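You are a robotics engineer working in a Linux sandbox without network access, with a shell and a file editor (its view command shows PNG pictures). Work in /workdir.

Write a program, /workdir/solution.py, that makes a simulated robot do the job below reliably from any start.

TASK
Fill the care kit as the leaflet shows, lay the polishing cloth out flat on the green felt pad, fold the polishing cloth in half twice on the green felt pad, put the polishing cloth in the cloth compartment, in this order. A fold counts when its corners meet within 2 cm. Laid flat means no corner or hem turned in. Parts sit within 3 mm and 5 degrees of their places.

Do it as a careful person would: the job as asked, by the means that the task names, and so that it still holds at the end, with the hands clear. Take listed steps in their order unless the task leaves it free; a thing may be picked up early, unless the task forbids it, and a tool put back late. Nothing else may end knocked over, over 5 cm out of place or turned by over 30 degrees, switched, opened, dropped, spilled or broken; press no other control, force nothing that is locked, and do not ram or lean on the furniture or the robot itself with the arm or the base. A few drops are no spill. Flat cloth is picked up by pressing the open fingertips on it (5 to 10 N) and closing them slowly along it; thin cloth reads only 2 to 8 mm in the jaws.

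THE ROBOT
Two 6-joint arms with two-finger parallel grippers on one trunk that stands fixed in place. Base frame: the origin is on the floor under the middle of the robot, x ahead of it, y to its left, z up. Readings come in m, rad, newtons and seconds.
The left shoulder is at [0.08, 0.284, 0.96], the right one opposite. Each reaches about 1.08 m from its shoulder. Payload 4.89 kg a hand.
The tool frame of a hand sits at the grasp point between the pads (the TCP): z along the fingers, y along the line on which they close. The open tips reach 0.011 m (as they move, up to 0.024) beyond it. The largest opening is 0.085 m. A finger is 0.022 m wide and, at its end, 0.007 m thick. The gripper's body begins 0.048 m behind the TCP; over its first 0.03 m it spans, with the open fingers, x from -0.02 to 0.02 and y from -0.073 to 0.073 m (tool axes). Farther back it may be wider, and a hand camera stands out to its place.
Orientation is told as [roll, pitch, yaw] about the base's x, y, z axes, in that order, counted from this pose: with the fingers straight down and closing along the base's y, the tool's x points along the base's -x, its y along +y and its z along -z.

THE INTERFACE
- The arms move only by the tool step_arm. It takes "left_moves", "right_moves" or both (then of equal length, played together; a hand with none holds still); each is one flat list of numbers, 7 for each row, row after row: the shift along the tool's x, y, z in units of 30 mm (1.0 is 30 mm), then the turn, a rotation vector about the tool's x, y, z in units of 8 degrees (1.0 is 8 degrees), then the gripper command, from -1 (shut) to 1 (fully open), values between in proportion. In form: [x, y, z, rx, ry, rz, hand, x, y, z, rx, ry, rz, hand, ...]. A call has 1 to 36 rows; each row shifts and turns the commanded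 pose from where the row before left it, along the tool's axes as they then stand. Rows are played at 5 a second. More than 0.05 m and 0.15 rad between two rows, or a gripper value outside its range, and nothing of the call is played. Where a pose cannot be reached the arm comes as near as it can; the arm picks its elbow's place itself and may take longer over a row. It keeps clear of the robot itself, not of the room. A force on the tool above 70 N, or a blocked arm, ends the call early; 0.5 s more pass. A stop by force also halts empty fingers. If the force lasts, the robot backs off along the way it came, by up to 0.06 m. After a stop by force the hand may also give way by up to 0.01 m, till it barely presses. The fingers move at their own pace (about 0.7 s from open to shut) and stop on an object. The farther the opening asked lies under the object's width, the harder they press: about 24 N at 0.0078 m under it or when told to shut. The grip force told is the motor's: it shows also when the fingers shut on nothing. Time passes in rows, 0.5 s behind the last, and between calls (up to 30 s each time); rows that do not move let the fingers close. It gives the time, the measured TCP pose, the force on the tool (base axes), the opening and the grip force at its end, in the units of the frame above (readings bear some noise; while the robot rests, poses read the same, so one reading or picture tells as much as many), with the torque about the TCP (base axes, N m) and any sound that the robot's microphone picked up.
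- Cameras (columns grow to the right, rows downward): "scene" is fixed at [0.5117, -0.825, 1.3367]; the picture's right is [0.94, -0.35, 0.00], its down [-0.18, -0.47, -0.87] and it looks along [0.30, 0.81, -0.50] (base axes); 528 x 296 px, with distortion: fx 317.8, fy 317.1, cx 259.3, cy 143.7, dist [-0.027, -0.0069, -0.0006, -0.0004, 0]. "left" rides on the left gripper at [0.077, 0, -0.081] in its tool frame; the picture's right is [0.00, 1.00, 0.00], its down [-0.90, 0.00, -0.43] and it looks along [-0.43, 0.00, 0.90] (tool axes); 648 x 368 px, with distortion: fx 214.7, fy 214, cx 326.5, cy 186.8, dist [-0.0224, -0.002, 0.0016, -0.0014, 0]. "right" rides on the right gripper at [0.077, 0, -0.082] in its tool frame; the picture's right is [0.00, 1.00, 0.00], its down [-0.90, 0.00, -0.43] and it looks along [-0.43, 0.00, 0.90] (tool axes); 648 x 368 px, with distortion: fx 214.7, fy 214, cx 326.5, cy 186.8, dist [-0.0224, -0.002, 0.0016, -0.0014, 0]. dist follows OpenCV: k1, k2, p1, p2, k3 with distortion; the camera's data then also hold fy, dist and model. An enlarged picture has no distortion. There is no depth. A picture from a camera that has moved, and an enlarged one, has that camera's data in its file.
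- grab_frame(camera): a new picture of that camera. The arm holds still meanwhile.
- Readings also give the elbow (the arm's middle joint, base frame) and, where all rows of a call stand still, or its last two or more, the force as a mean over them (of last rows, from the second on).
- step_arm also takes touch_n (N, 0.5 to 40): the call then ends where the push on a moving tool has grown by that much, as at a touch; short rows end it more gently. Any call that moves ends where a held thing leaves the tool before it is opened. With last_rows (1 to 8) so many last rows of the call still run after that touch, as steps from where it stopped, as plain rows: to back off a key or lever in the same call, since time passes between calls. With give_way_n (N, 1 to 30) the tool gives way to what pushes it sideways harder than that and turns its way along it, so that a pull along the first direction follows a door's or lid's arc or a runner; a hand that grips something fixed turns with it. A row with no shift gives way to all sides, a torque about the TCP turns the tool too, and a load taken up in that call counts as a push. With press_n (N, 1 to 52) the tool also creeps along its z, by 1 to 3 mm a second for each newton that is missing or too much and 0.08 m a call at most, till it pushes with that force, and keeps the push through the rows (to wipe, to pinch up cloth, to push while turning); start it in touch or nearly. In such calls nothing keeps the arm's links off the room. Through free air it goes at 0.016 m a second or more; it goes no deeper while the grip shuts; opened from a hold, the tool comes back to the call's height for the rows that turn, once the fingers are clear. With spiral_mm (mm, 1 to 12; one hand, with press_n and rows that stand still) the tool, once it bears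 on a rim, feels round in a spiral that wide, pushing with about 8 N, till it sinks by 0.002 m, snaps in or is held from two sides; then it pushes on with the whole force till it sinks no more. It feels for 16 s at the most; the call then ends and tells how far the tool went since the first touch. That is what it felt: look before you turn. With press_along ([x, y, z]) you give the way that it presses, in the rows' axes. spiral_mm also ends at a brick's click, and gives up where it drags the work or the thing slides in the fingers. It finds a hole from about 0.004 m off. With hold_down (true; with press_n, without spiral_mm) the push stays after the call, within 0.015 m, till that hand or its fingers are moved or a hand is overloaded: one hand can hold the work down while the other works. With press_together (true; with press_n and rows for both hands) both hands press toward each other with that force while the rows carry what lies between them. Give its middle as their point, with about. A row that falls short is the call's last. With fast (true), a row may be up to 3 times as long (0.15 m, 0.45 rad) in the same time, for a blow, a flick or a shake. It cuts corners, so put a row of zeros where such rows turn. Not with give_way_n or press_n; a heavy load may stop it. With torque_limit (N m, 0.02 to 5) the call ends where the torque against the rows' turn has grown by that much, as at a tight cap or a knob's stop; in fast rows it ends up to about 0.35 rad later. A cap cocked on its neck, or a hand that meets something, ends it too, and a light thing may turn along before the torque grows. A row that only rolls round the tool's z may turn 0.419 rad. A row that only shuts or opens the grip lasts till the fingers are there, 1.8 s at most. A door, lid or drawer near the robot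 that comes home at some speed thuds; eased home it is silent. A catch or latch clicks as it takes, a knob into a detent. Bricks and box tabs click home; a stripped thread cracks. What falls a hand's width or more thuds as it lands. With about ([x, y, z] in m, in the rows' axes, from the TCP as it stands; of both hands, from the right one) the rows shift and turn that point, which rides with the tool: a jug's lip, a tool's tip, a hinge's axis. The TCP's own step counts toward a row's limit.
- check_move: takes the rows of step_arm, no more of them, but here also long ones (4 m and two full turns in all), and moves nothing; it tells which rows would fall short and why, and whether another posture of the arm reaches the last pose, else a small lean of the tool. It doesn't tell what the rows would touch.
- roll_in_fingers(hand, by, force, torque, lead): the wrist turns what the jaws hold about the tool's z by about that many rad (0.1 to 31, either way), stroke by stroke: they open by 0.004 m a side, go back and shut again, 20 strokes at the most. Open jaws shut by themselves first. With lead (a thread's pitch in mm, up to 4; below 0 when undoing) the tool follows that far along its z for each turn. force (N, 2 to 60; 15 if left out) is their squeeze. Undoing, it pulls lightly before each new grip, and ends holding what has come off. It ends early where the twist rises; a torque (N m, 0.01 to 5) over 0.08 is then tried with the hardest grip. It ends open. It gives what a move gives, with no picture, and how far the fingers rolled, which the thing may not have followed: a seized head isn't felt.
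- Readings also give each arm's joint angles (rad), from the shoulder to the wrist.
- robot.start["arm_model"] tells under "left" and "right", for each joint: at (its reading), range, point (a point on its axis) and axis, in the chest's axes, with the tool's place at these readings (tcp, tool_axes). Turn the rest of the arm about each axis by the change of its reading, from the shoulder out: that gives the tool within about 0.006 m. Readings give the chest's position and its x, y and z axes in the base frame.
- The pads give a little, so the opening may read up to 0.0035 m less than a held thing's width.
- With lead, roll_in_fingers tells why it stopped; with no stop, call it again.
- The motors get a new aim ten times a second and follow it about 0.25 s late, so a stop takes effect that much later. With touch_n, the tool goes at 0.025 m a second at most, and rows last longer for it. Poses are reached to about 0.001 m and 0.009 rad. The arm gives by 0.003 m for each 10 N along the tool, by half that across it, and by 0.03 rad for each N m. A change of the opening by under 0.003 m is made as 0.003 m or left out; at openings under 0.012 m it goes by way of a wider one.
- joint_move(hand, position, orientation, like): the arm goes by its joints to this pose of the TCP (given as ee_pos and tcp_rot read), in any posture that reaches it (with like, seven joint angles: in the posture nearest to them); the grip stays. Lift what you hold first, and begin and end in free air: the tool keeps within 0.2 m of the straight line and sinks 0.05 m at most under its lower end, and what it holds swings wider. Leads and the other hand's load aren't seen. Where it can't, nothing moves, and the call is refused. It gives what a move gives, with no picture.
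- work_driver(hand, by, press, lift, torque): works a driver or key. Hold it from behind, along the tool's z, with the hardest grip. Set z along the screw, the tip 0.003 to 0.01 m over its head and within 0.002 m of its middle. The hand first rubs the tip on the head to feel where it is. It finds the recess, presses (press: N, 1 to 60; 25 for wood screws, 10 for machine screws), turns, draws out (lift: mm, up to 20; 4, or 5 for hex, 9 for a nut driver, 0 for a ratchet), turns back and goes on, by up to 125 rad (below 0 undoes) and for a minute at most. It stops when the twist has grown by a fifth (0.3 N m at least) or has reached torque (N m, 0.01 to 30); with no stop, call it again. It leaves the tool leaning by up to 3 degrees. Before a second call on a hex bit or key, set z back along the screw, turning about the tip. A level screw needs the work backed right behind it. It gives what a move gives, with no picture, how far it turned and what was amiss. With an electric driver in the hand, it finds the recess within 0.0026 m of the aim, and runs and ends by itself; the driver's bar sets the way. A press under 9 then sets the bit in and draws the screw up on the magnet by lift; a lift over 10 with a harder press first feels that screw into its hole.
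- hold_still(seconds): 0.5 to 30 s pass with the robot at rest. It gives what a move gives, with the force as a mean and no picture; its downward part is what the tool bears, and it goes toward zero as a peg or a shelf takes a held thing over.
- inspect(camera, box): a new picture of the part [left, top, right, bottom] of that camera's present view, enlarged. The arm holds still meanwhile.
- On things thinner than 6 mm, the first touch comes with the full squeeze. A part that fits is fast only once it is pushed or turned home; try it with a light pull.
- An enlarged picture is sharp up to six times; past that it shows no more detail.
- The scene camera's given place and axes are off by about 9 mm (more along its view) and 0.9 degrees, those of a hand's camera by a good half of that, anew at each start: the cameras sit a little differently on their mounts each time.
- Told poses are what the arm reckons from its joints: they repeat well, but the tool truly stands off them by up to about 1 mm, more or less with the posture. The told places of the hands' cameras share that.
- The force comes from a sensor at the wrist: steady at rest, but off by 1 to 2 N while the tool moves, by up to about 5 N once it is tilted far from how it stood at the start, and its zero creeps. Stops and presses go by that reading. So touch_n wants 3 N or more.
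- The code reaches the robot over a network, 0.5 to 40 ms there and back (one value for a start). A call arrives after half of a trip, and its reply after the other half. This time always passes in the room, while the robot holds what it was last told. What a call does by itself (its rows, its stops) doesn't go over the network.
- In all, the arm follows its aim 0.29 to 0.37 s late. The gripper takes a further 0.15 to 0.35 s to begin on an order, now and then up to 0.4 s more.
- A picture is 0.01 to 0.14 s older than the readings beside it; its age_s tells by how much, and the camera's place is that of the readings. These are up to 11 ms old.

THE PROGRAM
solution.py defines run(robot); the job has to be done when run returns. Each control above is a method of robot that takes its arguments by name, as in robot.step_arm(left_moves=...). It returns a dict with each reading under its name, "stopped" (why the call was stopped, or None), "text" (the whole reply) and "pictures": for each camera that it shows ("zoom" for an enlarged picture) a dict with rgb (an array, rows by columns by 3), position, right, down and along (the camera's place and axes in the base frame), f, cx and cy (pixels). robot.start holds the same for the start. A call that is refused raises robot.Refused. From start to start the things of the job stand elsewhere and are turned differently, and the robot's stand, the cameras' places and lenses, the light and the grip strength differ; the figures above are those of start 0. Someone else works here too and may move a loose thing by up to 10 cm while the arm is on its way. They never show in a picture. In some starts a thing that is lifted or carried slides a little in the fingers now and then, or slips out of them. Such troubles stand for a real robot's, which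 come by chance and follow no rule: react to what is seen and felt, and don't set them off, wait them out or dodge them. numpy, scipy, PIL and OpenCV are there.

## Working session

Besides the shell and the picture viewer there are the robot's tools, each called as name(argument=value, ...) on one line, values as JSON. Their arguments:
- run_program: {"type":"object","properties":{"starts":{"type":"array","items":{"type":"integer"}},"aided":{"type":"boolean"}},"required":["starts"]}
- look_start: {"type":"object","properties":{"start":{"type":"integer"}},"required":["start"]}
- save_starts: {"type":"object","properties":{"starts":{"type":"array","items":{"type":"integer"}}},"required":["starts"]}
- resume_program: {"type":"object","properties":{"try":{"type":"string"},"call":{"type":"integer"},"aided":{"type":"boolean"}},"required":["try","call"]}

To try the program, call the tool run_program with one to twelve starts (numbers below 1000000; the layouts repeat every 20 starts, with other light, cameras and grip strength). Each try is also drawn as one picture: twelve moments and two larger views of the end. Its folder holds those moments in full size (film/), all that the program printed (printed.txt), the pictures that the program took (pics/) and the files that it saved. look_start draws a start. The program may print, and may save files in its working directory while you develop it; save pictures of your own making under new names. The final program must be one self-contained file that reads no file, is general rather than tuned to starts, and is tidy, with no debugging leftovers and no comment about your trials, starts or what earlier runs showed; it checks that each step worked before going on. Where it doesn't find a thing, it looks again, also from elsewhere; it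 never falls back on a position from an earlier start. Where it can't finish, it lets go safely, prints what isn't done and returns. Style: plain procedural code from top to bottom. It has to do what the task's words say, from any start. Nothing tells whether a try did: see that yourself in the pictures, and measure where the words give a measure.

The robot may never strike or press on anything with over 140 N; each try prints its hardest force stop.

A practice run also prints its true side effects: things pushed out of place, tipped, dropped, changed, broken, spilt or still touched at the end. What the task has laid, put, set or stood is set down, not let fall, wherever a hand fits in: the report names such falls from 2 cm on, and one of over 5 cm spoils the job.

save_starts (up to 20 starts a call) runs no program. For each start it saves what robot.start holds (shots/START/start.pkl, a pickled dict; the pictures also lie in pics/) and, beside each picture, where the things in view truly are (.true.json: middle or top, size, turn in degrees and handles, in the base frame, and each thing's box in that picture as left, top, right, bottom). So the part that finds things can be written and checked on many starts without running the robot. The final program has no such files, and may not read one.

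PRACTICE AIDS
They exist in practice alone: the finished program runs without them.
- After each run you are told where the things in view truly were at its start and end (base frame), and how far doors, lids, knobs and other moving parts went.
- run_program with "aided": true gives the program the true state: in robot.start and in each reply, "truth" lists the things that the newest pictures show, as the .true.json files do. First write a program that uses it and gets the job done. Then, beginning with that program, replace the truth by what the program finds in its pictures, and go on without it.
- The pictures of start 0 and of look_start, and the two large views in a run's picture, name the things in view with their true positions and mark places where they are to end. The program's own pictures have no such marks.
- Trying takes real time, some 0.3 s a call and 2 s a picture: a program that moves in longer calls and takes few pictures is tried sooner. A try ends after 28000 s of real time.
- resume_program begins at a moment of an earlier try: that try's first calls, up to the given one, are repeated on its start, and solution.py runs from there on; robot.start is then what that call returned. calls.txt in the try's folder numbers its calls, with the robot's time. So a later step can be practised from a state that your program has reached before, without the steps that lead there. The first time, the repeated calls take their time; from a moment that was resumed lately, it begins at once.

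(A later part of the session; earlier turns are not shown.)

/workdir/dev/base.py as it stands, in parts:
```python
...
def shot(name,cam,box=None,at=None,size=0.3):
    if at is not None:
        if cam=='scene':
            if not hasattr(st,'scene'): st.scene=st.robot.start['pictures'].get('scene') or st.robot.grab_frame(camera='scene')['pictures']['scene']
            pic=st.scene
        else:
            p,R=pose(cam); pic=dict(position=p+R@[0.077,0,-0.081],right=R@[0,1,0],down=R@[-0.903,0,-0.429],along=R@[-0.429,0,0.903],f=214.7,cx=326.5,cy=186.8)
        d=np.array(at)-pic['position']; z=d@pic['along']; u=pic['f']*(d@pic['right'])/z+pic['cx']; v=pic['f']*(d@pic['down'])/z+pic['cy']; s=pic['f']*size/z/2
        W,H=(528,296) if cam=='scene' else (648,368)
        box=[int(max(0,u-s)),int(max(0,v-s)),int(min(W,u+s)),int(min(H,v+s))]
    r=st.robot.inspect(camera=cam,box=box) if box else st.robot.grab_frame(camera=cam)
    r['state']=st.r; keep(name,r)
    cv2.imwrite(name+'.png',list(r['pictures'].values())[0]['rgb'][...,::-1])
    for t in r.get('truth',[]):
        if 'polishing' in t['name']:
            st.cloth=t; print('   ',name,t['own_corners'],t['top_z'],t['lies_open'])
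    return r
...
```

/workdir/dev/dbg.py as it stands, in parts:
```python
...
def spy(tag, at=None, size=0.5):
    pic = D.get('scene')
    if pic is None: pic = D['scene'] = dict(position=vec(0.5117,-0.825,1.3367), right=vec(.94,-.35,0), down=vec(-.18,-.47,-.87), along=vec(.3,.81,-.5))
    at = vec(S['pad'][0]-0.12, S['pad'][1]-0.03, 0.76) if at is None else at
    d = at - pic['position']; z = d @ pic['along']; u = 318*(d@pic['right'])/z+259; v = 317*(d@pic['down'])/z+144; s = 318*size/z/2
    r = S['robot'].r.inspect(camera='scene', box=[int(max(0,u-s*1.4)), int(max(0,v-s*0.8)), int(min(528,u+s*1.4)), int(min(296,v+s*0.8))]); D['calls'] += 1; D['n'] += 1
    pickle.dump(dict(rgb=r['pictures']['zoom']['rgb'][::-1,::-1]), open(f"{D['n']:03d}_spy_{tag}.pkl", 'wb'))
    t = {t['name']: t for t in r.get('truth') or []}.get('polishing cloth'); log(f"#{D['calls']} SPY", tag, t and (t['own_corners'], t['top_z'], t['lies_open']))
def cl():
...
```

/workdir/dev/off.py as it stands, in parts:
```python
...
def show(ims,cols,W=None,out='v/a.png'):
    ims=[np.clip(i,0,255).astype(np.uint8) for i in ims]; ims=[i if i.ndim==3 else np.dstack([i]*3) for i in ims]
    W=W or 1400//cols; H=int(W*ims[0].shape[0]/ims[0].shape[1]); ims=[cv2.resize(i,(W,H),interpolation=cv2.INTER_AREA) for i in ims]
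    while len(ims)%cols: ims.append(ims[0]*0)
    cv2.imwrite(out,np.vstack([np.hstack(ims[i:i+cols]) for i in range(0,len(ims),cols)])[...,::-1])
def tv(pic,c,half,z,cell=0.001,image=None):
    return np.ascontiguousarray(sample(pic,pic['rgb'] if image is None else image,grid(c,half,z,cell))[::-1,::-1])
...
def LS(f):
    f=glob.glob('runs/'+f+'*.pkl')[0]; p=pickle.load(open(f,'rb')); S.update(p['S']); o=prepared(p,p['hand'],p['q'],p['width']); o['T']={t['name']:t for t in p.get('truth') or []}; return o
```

View /workdir/v/a.png

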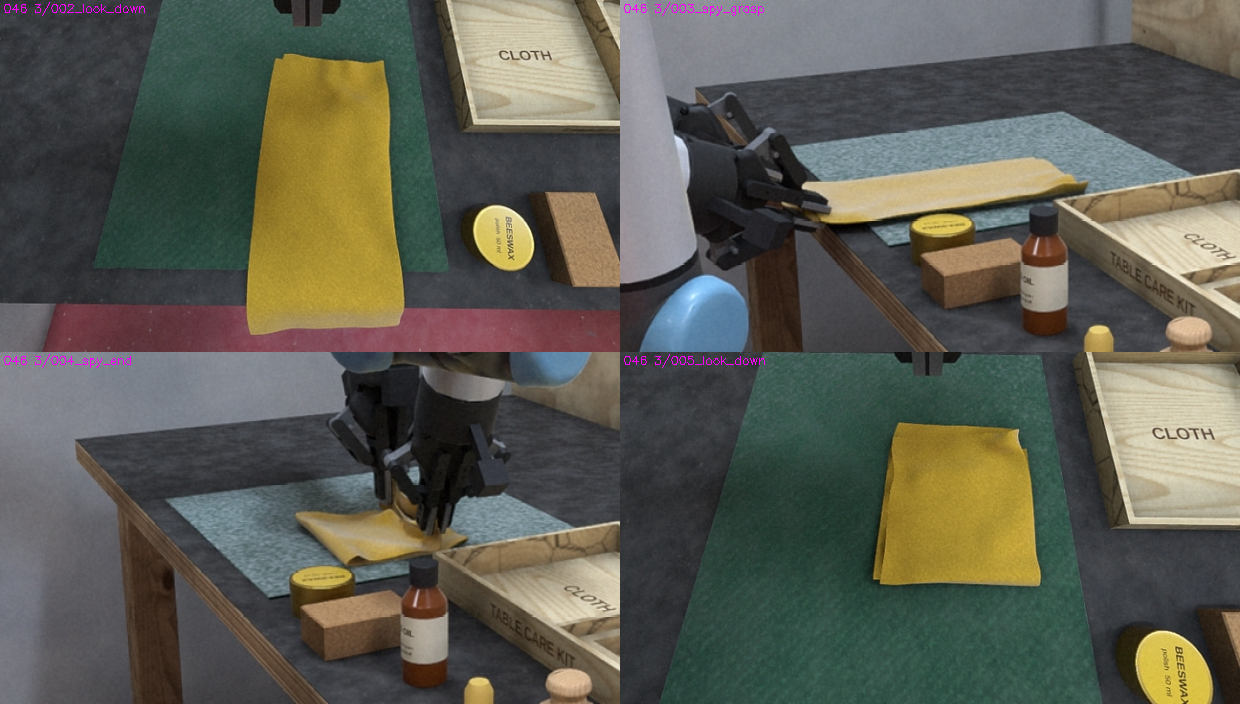

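```bash
cd /workdir && grep -n "def pinch5" -A22 dev/e16.py dev/base.py | head -40; cat > /tmp/t.py <<'EOF'
exec(open('/workdir/dev/off.py').read())
ims=[]
for d in ('040_start3','040_start14','040_start11'):
    for n in ('009','010'):
        p=LS(f'{d}/{n}'); c=np.array(p['T']['polishing cloth']['own_corners']); m=c.mean(0) if n=='009' else c[1]
        h=0.16 if n=='009' else 0.07
        im=tv(p,m,h,0.746,h/200)
        for k,q in enumerate(c):
            u=(int(200-(q[1]-m[1])/h*200),int(200-(q[0]-m[0])/h*200)); cv2.circle(im,u,3,(255,0,0)); cv2.putText(im,str(k),u,0,0.5,(0,255,255))
        ims.append(im)
show(ims[::2]+ims[1::2],3,420)
EOF
python3 /tmp/t.py
```

```text
dev/base.py:187:def pinch5(h,p,R,w=0.03,rows=4,end=0.0,push=0.002):
dev/base.py-188-    q=tips(p,R); dn=list(R.T@[0,0,-push]/0.03)
dev/base.py-189-    tp=np.array(p)+[0,0,0.011*abs(R[2,0])]
dev/base.py-190-    st.grip[h]=G(w); tpath(h,[(tp+[0,0,0.06],R),(tp+[0,0,0.008],R)],step=0.04)
dev/base.py-191-    go(h,q+[0,0,-0.008],R,G(w),touch_n=3); brief('touch',h)
dev/base.py-192-    rs=[dn+[0]*3+[G(w)]]+[[0]*6+[G(w+(end-w)*(i+1)/rows)] for i in range(rows)]+[[0]*6+[G(end)]]
dev/base.py-193-    call(**{h+'_moves':flat(rs)}); st.grip[h]=G(end); brief('pinch',h)
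dev/base.py-194-def unpinch(h,w=0.035,rows=4,push=0.0015):
dev/base.py-195-    p,R=pose(h); go(h,p+[0,0,-0.02],R,touch_n=3); dn=list(R.T@[0,0,-push]/0.03)
dev/base.py-196-    rs=[dn+[0]*3+[st.grip[h]]]+[[0]*6+[G(w*(i+1)/rows)] for i in range(rows)]+[[0]*6+[G(w)]]
dev/base.py-197-    call(**{h+'_moves':flat(rs)}); st.grip[h]=G(w); brief('unpinch',h); go(h,pose(h)[0]+[0,0,0.05])
dev/base.py-198-def unit(v): return v/np.linalg.norm(v)
dev/base.py-199-def duo(way,step=0.03,**kw):
dev/base.py-200-    wl=[];wr=[];n=[]; last={h:pose(h) for h in BASE}
dev/base.py-201-    for a,b in way:
dev/base.py-202-        new={h:(np.array(p)-0.023*R[:,2],R) for h,(p,R) in zip(BASE,(a,b))}
dev/base.py-203-        n.append(max(1,int(np.ceil(max(max(np.linalg.norm(new[h][0]-last[h][0])/step,Rot.from_matrix(new[h][1].T@last[h][1]).magnitude()/0.13) for h in BASE)))))
dev/base.py-204-        wl.append((*new['left'],st.grip['left'])); wr.append((*new['right'],st.grip['right'])); last=new
dev/base.py-205-    both(wl,wr,n,**kw)
dev/base.py-206-    if 'reach' in st.r['text']: brief('DUO','left')
dev/base.py-207-def pinch6(h,p,R,w=0.04,rows=6,push=0.0027,shift=V(0,0,0)):
dev/base.py-208-    q=tips(p,R); dn=list(R.T@[0,0,-push]/0.03)
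dev/base.py-209-    tp=np.array(p)+[0,0,0.011*abs(R[2,0])]
```

View /workdir/v/a.png

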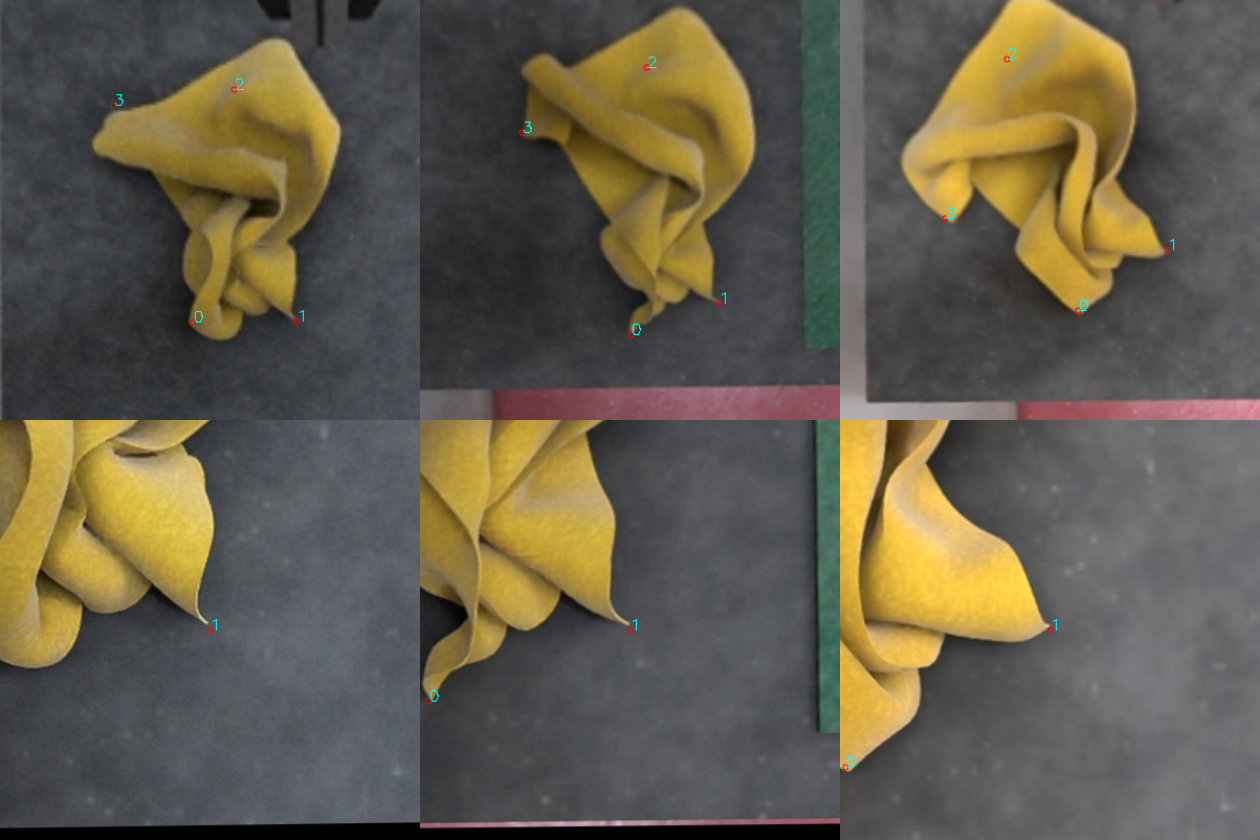

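```bash
cd /workdir && ls src dev && wc -l src/* && cat src/00_head.py src/10_motion.py
```

```text
dev:
base.py
d1.py
dbg.py
e1.py
e10.py
e11.py
e12.py
e13.py
e14.py
e15.py
e16.py
e17.py
e18.py
e19.py
e2.py
e20.py
e21.py
e22.py
e23.py
e3.py
e4.py
e5.py
e6.py
e7.py
e8.py
e9.py
kin.py
m1.py
m4.py
mm.py
mp.py
off.py
r_chk.py
r_cloth.py
r_draws.py
r_f.py
r_kit.py
r_spread.py
r_w.py
st.py
t1.py
t10.py
t11.py
t2.py
t3.py
t4.py
t5.py
t6.py
t7.py
t7b.py
t8.py
t9.py
vis.py

src:
00_head.py
10_motion.py
20_vision.py
30_find.py
35_survey.py
40_kit.py
50_spread.py
60_fold.py
   47 src/00_head.py
  152 src/10_motion.py
  265 src/20_vision.py
  210 src/30_find.py
   97 src/35_survey.py
  196 src/40_kit.py
  193 src/50_spread.py
  160 src/60_fold.py
 1320 total
"""Fill the care kit, lay the polishing cloth flat, fold it twice and put it in its compartment."""
import cv2
import numpy as np
from scipy import ndimage
from scipy.spatial import ConvexHull
from scipy.spatial.transform import Rotation

HANDS = ("left", "right")
UP = np.array([0.0, 0.0, 1.0])
QUARTER = np.pi / 2

# What the robot knows at the moment: last readings, grip commands, camera corrections, things found.
S = {}


def vec(*values):
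    return np.array(values, float)


def unit(v):
    return v / (np.linalg.norm(v) + 1e-12)


def heading(angle):
    return vec(np.cos(angle), np.sin(angle), 0)


def bearing(v):
    return float(np.arctan2(v[1], v[0]))


def wrap(angle, period=2 * np.pi):
    return (angle + period / 2) % period - period / 2


def turn(angle):
    return Rotation.from_rotvec([0, 0, angle]).as_matrix()


def at_height(p, z):
    return vec(p[0], p[1], z)


def apart(a, b):
    return float(np.hypot(a[0] - b[0], a[1] - b[1]))


# ---------------------------------------------------------------- moving the arms
#
# A pose is [x, y, z, yaw, lean x, lean y]: the place of the shut fingertips, the turn of the hand
# about its fingers, and the way in which the fingers are tipped from straight down (rad).

FINGERS_DOWN = np.diag([-1.0, 1.0, -1.0])
TIP = 0.023
WIDEST = 0.085
LONGEST_STRETCH = 0.80


def pose(tip, yaw=0.0, lean=(0.0, 0.0)):
    return vec(tip[0], tip[1], tip[2], yaw, lean[0], lean[1])


def shifted(q, by):
    return q + np.r_[by, 0, 0, 0]


def tool_axes(q):
    return Rotation.from_rotvec([q[5], -q[4], 0]).as_matrix() @ turn(q[3]) @ FINGERS_DOWN


def tip_shortfall(width):
    """How far open fingertips stay behind the place of shut ones."""
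    return 0.013 * (width / WIDEST) ** 2.7


def finger_boxes(width):
    """One finger and its half of the gripper's body, as boxes in the tool's axes, from the shut tip."""
    end, half = -tip_shortfall(width), width / 2
    return [((-0.011, half, end - 0.012), (0.011, half + 0.008, end)),
            ((-0.011, half, end - 0.039), (0.011, half + 0.013, end - 0.012)),
            ((-0.014, half, end - 0.057), (0.014, half + 0.027, end - 0.036)),
            ((-0.020, 0.4 * half + 0.003, -0.087), (0.020, 0.5 * half + 0.053, end - 0.058)),
            ((-0.020, 0.0, -0.100), (0.020, 0.047, -0.071))]


def pose_of(tip, axes):
    lean = unit(axes[:2, 2]) * np.arccos(np.clip(-axes[2, 2], -1, 1))
    return pose(tip, bearing((tool_axes(pose(tip, 0, lean)) @ FINGERS_DOWN).T @ -axes[:, 0]), lean)


def here(hand):
    axes = Rotation.from_euler("xyz", S["now"][hand + "_tcp_rot"]).as_matrix() @ FINGERS_DOWN
    q = pose_of(vec(*S["now"][hand + "_ee_pos"]) + TIP * axes[:, 2], axes)
    outward = arm_plane(hand, q[:3] - 0.265 * axes[:, 2])
    q[3] = outward + wrap(q[3] - outward)
    return q


def opening(hand):
    return S["now"][hand + "_width"]


def arm_plane(hand, wrist):
    """Bearing of the plane in which the arm bends when its wrist is at this point."""
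    out = wrist - S["base"][hand]
    side = 0.134 if hand == "left" else -0.134
    return bearing(out) + np.arcsin(np.clip(side / np.hypot(out[0], out[1]), -1, 1))


def stretch(hand, q):
    """Distance that upper arm and forearm have to span for a pose."""
    along = tool_axes(q)[:, 2]
    wrist = q[:3] - 0.265 * along
    across = heading(arm_plane(hand, wrist) + QUARTER)
    span = wrist - 0.1 * unit(np.cross(along, across)) - S["base"][hand]
    return np.linalg.norm(span - across * (span @ across))


def reachable(hand, tip, yaw=0.0, lean=(0.0, 0.0)):
    """The pose, with the fingers tipped outward no more than the arm's reach demands."""
    outward = unit((tip - S["base"][hand])[:2])
    for extra in np.arange(0, 1.0, 0.02):
        q = pose(tip, yaw, np.add(lean, extra * outward))
        if stretch(hand, q) < LONGEST_STRETCH:
            break
    return q


def rows_between(a, b, count, width):
    rows = []
    points = [a + (b - a) * k / count for k in range(count + 1)]
    for p, q in zip(points, points[1:]):
        was, will = tool_axes(p), tool_axes(q)
        shift = was.T @ (q[:3] - TIP * will[:, 2] - p[:3] + TIP * was[:, 2])
        spin = Rotation.from_matrix(was.T @ will).as_rotvec()
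        grip = np.clip(2 * width / WIDEST - 1, -1, 1)
        rows.append([float(v) for v in (*shift / 0.03, *spin / np.radians(8), grip)])
    return rows


def follow(ways, step=0.04, widths=None, **options):
    """Play poses for one hand or, in step, for both. Returns whether the last ones were reached."""
    rows = {hand: [] for hand in ways}
    last = {hand: here(hand) for hand in ways}
    for k in range(len(next(iter(ways.values())))):
        count = 1
        for hand, way in ways.items():
            change = way[k] - last[hand]
            turning = abs(change[3]) + np.linalg.norm(change[4:])
            count = max(count, np.ceil(np.linalg.norm(change[:3]) / step), np.ceil(turning / 0.14))
        for hand, way in ways.items():
            if widths is not None:
                S["grip"][hand] = widths[k]
            rows[hand] += rows_between(last[hand], way[k], int(count), S["grip"][hand])
            last[hand] = way[k]
    for first in range(0, len(next(iter(rows.values()))), 36):
        moves = {hand + "_moves": sum(rows[hand][first:first + 36], []) for hand in ways}
        S["now"] = S["robot"].step_arm(**moves, **options)
        if S["now"]["stopped"] or "reach" in S["now"]["text"] or "would meet" in S["now"]["text"]:
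            break
    return not S["now"]["stopped"] and all(
        np.linalg.norm(here(hand)[:3] - last[hand][:3]) < 0.012 for hand in ways)


def move(hand, *way, step=0.04, width=None, **options):
    if width is not None:
        S["grip"][hand] = width
    return follow({hand: way}, step, **options)


def settle(hand, q):
    """Take out what the arm still lags behind a pose."""
    if np.linalg.norm(here(hand)[:3] - q[:3]) > 0.0014:
        move(hand, q)


def set_grip(hands, width):
    follow({hand: [here(hand)] * 2 for hand in hands}, widths=[width] * 2)


def touched():
    return "as was asked" in (S["now"]["stopped"] or "")


def begin(robot):
    start = robot.start
    chest = vec(*start["chest position"])
    S.clear()
    S.update(robot=robot, now=start, grey={}, mount={}, grip={}, base={}, camera={})
    for hand in HANDS:
        S["mount"][hand] = np.zeros(6)
        S["grip"][hand] = opening(hand)
        S["base"][hand] = chest + start["arm_model"][hand]["point"][0]
        q, pic = here(hand), start["pictures"][hand]
        view = np.column_stack([pic["right"], pic["down"], pic["along"]])
        lens = {key: pic[key] for key in ("f", "fy", "cx", "cy", "dist") if key in pic}
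        S["camera"][hand] = (tool_axes(q).T @ (pic["position"] - q[:3]), tool_axes(q).T @ view, lens, pic["rgb"].shape)
```

```bash
cd /workdir && cat src/50_spread.py src/60_fold.py
```

```text
# ---------------------------------------------------------------- laying the cloth out

SIDE = 0.29
CELL = 0.001
SNAG_FORCE = 6


def pad_top():
    return S["table"] + PAD_SIZE[2]


def cloth_points(pic, centre, half, z):
    """The cloth on the bench, as points a millimetre apart at the height z; none if it is not there."""
    plan = plan_view(without([pic], [tray_points(0.004)] + packed_shapes()), "cloth", centre, half, [z], CELL)
    cells = grid(centre, half, z, CELL)
    labels, _ = ndimage.label(ndimage.binary_closing((plan > 0.5) & (cells[..., 0] > S["edge"] + 0.002)))
    sizes = np.bincount(labels.ravel())
    sizes[0] = 0
    return cells[(sizes > max(0.4 * sizes.max(), 0.003 / CELL ** 2))[labels]]


def area(points):
    return len(points) * CELL ** 2


def farthest(points, way):
    return points[(points @ way).argmax()]


def leftward(way):
    return np.cross(UP, way)


def corners_of(points):
    """The cloth's corners, anticlockwise from the far left one, and the width of the bluntest."""
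    skew = wrap(np.radians(cv2.minAreaRect(points[:, :2].astype(np.float32) * 1000)[2]), QUARTER)
    corners, blunt = [], 0.0
    for k in range(4):
        way = heading(skew + (k + 0.5) * QUARTER)
        corners.append(farthest(points, way))
        blunt = max(blunt, np.ptp(points[(points - corners[-1]) @ way > -0.005] @ leftward(way)))
    return np.array(corners), blunt


def look_down(hand, spot, height, size):
    """An enlarged picture of a place from straight above it, with the fingers shut."""
    move(hand, reachable(hand, vec(spot[0] + 0.1 * (0.3 - height), spot[1], S["table"] + height)), step=0.048, width=0)
    return look(hand, spot, size)


def sight_cloth():
    """The cloth, wherever it lies on the bench."""
    for x, y in ((-0.05, 0.28), (-0.05, 0.0), (0.0, 0.5)):
        move("left", view_pose("left", S["pad"], x, y, 0.27), step=0.048, width=0)
        points = cloth_points(look("left"), here("left")[:3], 0.5, S["table"] + 0.01)
        if len(points):
            return points
    raise Stuck("the cloth was not found")


def holds_cloth(hand):
    return 0.0007 < opening(hand) < 0.009


def grasp_tip(heap):
    """Take the raised corner of the heap by its faces, with the left hand."""
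    outward, pitch = heading(np.radians(-139)), np.radians(38)
    near = farthest(heap, outward) - 0.04 * outward
    close = cloth_points(look_down("left", near, 0.14, 0.2), near, 0.12, S["table"] + 0.009)
    if not len(close):
        return False
    tip = farthest(close, outward)
    yaw = bearing(heap.mean(0) - tip) + 0.1
    spot = at_height(tip, S["table"] + 0.011 * np.sin(pitch) + 0.002) + 0.011 * heading(yaw)
    q = pose(spot, yaw, pitch * heading(yaw)[:2])
    back = shifted(q, -0.04 * heading(yaw) + 0.005 * UP)
    move("left", shifted(back, 0.06 * UP), back, width=0.028)
    move("left", q, step=0.01)
    set_grip(["left"], 0)
    return holds_cloth("left")


def corner_pose(spot, yaw, slant):
    """The left hand's pose with a corner in it; the slant lets the cloth's diagonal hang straight."""
    return reachable("left", spot, yaw, -slant * heading(yaw)[:2])


def hang_before_edge(y, yaw):
    """Lift the held cloth clear and let it down before the table's edge."""
    x, low, high, start = S["edge"], S["table"] + 0.025, S["table"] + 0.38, here("left")
    lifted = 0.9 * at_height(start, S["table"] + 0.13) + 0.1 * vec(x, y, high)
    move("left", reachable("left", lifted, start[3], start[4:] / 2),
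         pose(vec(x + 0.1, (start[1] + y) / 2, high), (start[3] + yaw) / 2),
         corner_pose(vec(x - 0.12, y, high), yaw, 0.8), corner_pose(vec(x - 0.12, y, low + 0.125), yaw, 0.8), step=0.035)
    move("left", corner_pose(vec(x - 0.035, y, low), yaw, 0.8), step=0.02)


def drag(way):
    """Draw the held cloth along a way. Where it catches on the table's edge, lift it free and go on."""
    for slope in (0.7, 1.0, 1.3, 1.5):
        if move("left", *way, step=0.005, touch_n=SNAG_FORCE) or not touched():
            break
        q = here("left")
        span = max(q[0] - S["edge"], 0.03)
        freeing = [shifted(q, vec(span * np.cos(a) - span, 0, span * np.sin(a))) for a in (0.5 * slope, slope)]
        move("left", shifted(q, vec(-0.012, 0, 0.005)), *freeing, step=0.02)
        move("left", shifted(freeing[1], 0.02 * vec(np.cos(slope), 0, np.sin(slope))), step=0.005, touch_n=SNAG_FORCE)
        move("left", freeing[0], shifted(q, vec(-0.012, 0, 0)), step=0.02)
        way = [p for p in way if apart(p, way[-1]) < apart(q, way[-1])]
    return holds_cloth("left") and apart(here("left"), way[-1]) < 0.012


def wing_spans(axis):
    """How far the held cloth reaches to the right and to the left of the line along which it was drawn."""
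    points = cloth_points(look("right"), S["pad"][:3] + (0, 0.08, 0), 0.36, pad_top())
    aside = (points - here("left")[:3]) @ leftward(heading(axis))
    return -aside.min(initial=0), aside.max(initial=0)


def draw_onto_pad(yaw):
    """Draw the held cloth over the table's edge, which opens it, and swing it round square onto the pad."""
    arc = [placed(S["pad"], vec(0.118, -0.118, PAD_SIZE[2] + 0.012))]
    for k in range(8):
        arc.insert(0, at_height(arc[0] - 0.036 * heading((k - 7.5) * np.pi / 32 - 0.87), S["table"] + 0.02))
    hang_before_edge(arc[0][1], yaw)
    straight = [corner_pose(vec(S["edge"] + 0.12, *arc[0][1:]), yaw, 0.8), corner_pose(arc[0], yaw, 0.5)]
    if not drag(straight) or min(wing_spans(0)) < 0.155:
        return False
    swing = [corner_pose(arc[k], yaw - k * np.pi / 32, 0.5 - 0.05 * k) for k in range(1, 9)]
    return drag(swing)


def let_go(hands, width=0.03):
    set_grip(hands, width)
    follow({hand: [shifted(here(hand), 0.08 * UP - 0.015 * tool_axes(here(hand))[:, 2])] for hand in hands}, 0.03)


def lay_corner_down():
    q, ahead = here("left"), heading(-QUARTER / 2)
    low = shifted(q, 0.008 * ahead + (pad_top() + 0.008 - q[2]) * UP)
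    way = [low, shifted(low, 0.016 * ahead + 0.005 * UP), shifted(low, 0.03 * ahead + 0.006 * UP),
           shifted(low, 0.02 * ahead + 0.08 * UP)]
    follow({"left": [reachable("left", p[:3], p[3], p[4:]) for p in way]}, 0.008, widths=[0, 0.032, 0.032, 0.032])


def stroke(spot, shift):
    """Press the shut fingertips on the cloth and slide it along with them."""
    hand = "left" if spot[1] > S["pad"][1] or spot[0] > S["pad"][0] else "right"
    q = reachable(hand, at_height(spot, pad_top()) + shift + 0.02 * UP)
    q = shifted(q, -shift - 0.02 * UP)
    move(hand, reachable(hand, q[:3] + 0.1 * UP), shifted(q, 0.015 * UP), width=0)
    move(hand, shifted(q, -0.008 * UP), step=0.004, touch_n=3)
    q = shifted(here(hand), -0.0015 * UP)
    move(hand, q, shifted(q, shift), step=0.006)
    move(hand, shifted(q, shift + 0.01 * UP), reachable(hand, q[:3] + shift + 0.1 * UP))
    if hand == "right":
        watch_pad()


def smoothed_corners():
    """Draw the pleats out of the cloth. Returns its corners if it then lies flat on the pad, else None."""
    for _ in range(4):
        points = cloth_points(look_down("left", S["pad"][:3], 0.3, 0.5), S["pad"][:3], 0.26, pad_top() + 0.001)
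        if area(points) < 0.8 * SIDE ** 2:
            return None
        corners, blunt = corners_of(points)
        hems = np.linalg.norm(np.roll(corners, -1, 0) - corners, axis=1)
        if hems.min() > SIDE - 0.011:
            return corners
        ends = corners[hems.argmin()], corners[(hems.argmin() + 1) % 4]
        loose, fast = sorted(ends, key=lambda end: abs((end - S["pad"][:3]) @ unit(ends[1] - ends[0])))
        if loose[1] < S["pad"][1] and loose[0] < S["pad"][0]:
            move("left", pose(vec(S["edge"] + 0.1, S["pad"][1] + 0.2, S["table"] + 0.28)), step=0.048)
        stroke(loose + 0.028 * unit(points.mean(0) - loose), unit(loose - fast) * (SIDE + 0.004 - hems.min()))
    return corners


def watch_pad():
    """Put the right hand where its camera sees the pad and the left arm has room."""
    move("right", pose(vec(S["edge"] + 0.02, S["pad"][1] - 0.22, S["table"] + 0.28), 0, (0, 0.35)), step=0.048, width=0)


def spread_cloth():
    watch_pad()
    if not grasp_tip(sight_cloth()):
        raise Stuck("no corner")
    for attempt in range(6):
        if draw_onto_pad(QUARTER if attempt % 2 else 0.2 - QUARTER):
            break
    lay_corner_down()
    return smoothed_corners()


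# ---------------------------------------------------------------- folding the cloth and putting it away

TOE_IN = {"left": 0.1, "right": -0.4}


def pinch_pose(hand, spot, yaw, lean):
    """The pose for a pinch of flat cloth; it leans only in the plane of the pads, as far as reach demands."""
    while True:
        q = pose(spot + 0.011 * abs(np.sin(lean)) * UP + 0.02 * lean * heading(yaw), yaw, lean * heading(yaw)[:2])
        outward = np.sign((spot - S["base"][hand]) @ heading(yaw))
        if stretch(hand, shifted(q, 0.01 * UP)) < LONGEST_STRETCH + 0.005 or abs(lean) > 0.6:
            return q
        lean += 0.03 * outward


def pinch(poses, width=0.04):
    """Press the open fingertips on the flat cloth and shut them slowly. Returns whether all hands hold it."""
    follow({hand: [reachable(hand, q[:3] + 0.07 * UP, q[3], q[4:]), shifted(q, 0.01 * UP)]
            for hand, q in poses.items()}, widths=[width] * 2)
    for hand, q in poses.items():
        move(hand, shifted(q, 0.004 * UP), shifted(q, -0.01 * UP), step=0.004, touch_n=3)
    follow({hand: [shifted(here(hand), -0.0027 * UP)] * 8 for hand in poses}, widths=[*np.linspace(width, 0, 7), 0])
    return all(holds_cloth(hand) for hand in poses)


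def strip_middle():
    """The y of the folded cloth's middle: on the pad, and where both arms reach it."""
    return np.clip(0.13, S["pad"][1] - 0.075, S["pad"][1] + 0.075)


def fold_once(corners):
    """Lift the cloth by the middles of its near and far hems, so that it hangs double, and lay it down.

    The strip is then drawn toward the robot till its end juts out over the table's edge.
    """
    poses = {}
    for hand, a, b, lean in (("left", corners[3], corners[0], 0.0), ("right", corners[1], corners[2], 0.1)):
        inward = leftward(unit(b - a))
        spot = at_height((a + b) / 2 + 0.015 * inward, pad_top())
        poses[hand] = pinch_pose(hand, spot, wrap(bearing(inward), np.pi), lean)
    if not pinch(poses):
        return False
    spy_pinch()
    start = {hand: here(hand) for hand in HANDS}
    span, skew = apart(start["left"], start["right"]), bearing(start["left"] - start["right"])
    first = (start["left"] + start["right"])[:3] / 2

    def carry(way, step):
        return follow({hand: [reachable(hand, middle + side * span * heading(angle), start[hand][3] + angle - skew,
                                        start[hand][4:]) for middle, angle in way]
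                       for hand, side in (("left", 0.5), ("right", -0.5))}, step)

    last = vec(S["pad"][0] - 0.025, strip_middle() - 0.074, pad_top())
    left = vec(0, 1, 0)
    carry([(first + 0.08 * UP, skew), (first + 0.15 * UP, skew), (last + 0.17 * left + 0.17 * UP, 0)], 0.02)
    carry([(last + behind * left + height * UP, 0)
           for behind, height in ((0.17, 0.135), (0.14, 0.125), (0.08, 0.08), (0, 0.01))], 0.015)
    print(signed(peek()))
    carry([(vec(S["edge"] - 0.012 + span / 2, last[1], pad_top() + 0.01), 0)], 0.012)
    held = all(holds_cloth(hand) for hand in HANDS)
    let_go(HANDS)
    return held


def sight_strip():
    spot = vec(S["pad"][0] - 0.05, strip_middle(), S["table"])
    return cloth_points(look_down("left", spot, 0.26, 0.42), spot, 0.24, pad_top() + 0.002)


def hem_pose(hand, tip, along, pitch):
    """A hand's pose on a hem that runs across a direction. It is pitched forward as far as reach demands."""
    while True:
        tilt = Rotation.from_rotvec(-pitch * leftward(along)) * Rotation.from_rotvec(-TOE_IN[hand] * along)
        q = pose_of(tip, tilt.as_matrix() @ tool_axes(pose(tip, bearing(along) - np.sign(TOE_IN[hand]) * QUARTER)))
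        if stretch(hand, q) < LONGEST_STRETCH or pitch > 0.7:
            return q
        pitch += 0.02


def follow_hem(way, along, step, widths=None):
    """Move both hands; each entry of the way holds their fingertips' places and their pitch."""
    return follow({hand: [hem_pose(hand, tips[k], along, pitch) for tips, pitch in way]
                   for k, hand in enumerate(HANDS)}, step, widths)


def fold_again(strip):
    """Take the end of the strip that juts out by its faces and turn it over onto the other end."""
    far_left, near_left, near_right, far_right = corners_of(strip)[0] * (1, 1, 0) + pad_top() * UP
    along = unit(far_left + far_right - near_left - near_right)
    across = leftward(along)
    near = np.array([near_left - 0.022 * across, near_right + 0.026 * across])
    near -= np.outer(near[:, 0] - S["edge"] + (0.008, 0.010), along) / along[0]
    hem = unit(far_left - far_right)
    far = far_left - np.outer((0.022, 0.022 + apart(*near)), hem)
    bite = SIDE + 0.003 - np.linalg.norm(far - near, axis=1)
    pitch, width = 1.1, 0.064

    def jaws(gap, behind=0.0):
        return near + (gap / 2 * np.cos(pitch) - behind) * along + (0.011 - gap / 2 * np.sin(pitch)) * UP, pitch

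    aside = np.outer((1, -1), across)
    follow_hem([(near + 0.1 * aside + 0.18 * UP, 0.4), (near + 0.02 * aside - 0.04 * along + 0.08 * UP, 0.9),
                jaws(width, 0.05), jaws(width, 0.025), jaws(width)], along, 0.035, [width] * 5)
    gaps = [*np.linspace(width, 0, 11), 0, 0]
    follow_hem([jaws(gap) for gap in gaps], along, 0.02, gaps)
    log('   bite', r3(bite), [opening(h) for h in HANDS]); spy('grasp')
    if not all(holds_cloth(hand) for hand in HANDS):
        return False
    end = far - np.outer(bite + 0.019, along)
    middle, half = (near + end) / 2, (end - near) / 2
    radius = np.linalg.norm(half[0])
    follow_hem([(middle - share * np.cos(a) * half + (0.019 + share * radius * np.sin(a)) * UP, lean) for a, share, lean in (
        (0.4, 1, 0.9), (0.8, 1, 0.6), (1.2, 0.98, 0.3), (1.57, 0.97, 0), (1.95, 0.96, -0.15), (2.35, 0.96, -0.2),
        (2.75, 0.97, -0.1), (np.pi, 1, 0))], along, 0.02)
    held = all(holds_cloth(hand) for hand in HANDS)
    spy('end')
    end += 0.016 * UP
    follow_hem([(end + 0.012 * along + 0.003 * UP, 0), (end + 0.03 * along, 0), (end + 0.03 * along + 0.03 * UP, 0)], along, 0.005, [0.03] * 3)
    follow_hem([(end + 0.04 * aside + 0.12 * UP, 0)], along, 0.04)
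    return held


def sight_packet():
    spot = vec(S["pad"][0], strip_middle(), S["table"])
    return cloth_points(look_down("left", spot, 0.22, 0.36), spot, 0.2, pad_top() + 0.008)


def stow_cloth(packet):
    """Take the folded cloth by its second fold and lay it in its compartment."""
    far_left, near_left, near_right, far_right = corners_of(packet)[0]
    along = leftward(unit(near_right - near_left))
    across, yaw = leftward(along), bearing(along) + QUARTER
    middle = ((packet @ across).max() + (packet @ across).min()) / 2
    nose = at_height(farthest(packet[np.abs(packet @ across - middle) < 0.001], -along), pad_top())
    pitch, width = np.radians(35), 0.034
    tip = nose + 0.0115 * along + 0.0135 * UP
    q = pose(tip, yaw, pitch * along[:2])
    move("right", shifted(q, 0.12 * UP - 0.05 * along), shifted(q, 0.01 * UP - 0.012 * along), shifted(q, -0.012 * along), width=width)
    q = shifted(q, 0.008 * along)
    move("right", q, step=0.005)
    follow({"right": [shifted(q, k * (0.008 * along - 0.002 * UP)) for k in (0.25, 0.5, 0.75, 1, 1, 1)]},
           widths=width * vec(0.75, 0.5, 0.25, 0, 0, 0))
    if not holds_cloth("right"):
        return False
    ahead = heading(wrap(S["tray"][3], np.pi))
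    floor = placed(S["tray"], COMPARTMENT)

    def at(x, height, lean):
        return reachable("right", floor + x * ahead + height * UP, bearing(ahead) + QUARTER, lean * ahead[:2])

    q = here("right")
    move("right", pose(q[:3] + 0.02 * along + 0.08 * UP, yaw, 0.3 * along[:2]),
         reachable("right", q[:3] + 0.07 * along + 0.19 * UP, yaw, 0.1 * along[:2]), step=0.02)
    move("right", at(0.08, 0.21, 0.1), step=0.025)
    move("right", at(0.082, 0.145, 0.1), at(0.058, 0.128, 0.1), at(0.005, 0.085, 0.1), at(-0.05, 0.025, 0), at(-0.068, 0.012, 0), step=0.015)
    held = holds_cloth("right")
    let_go(["right"], 0.018)
    return held
```

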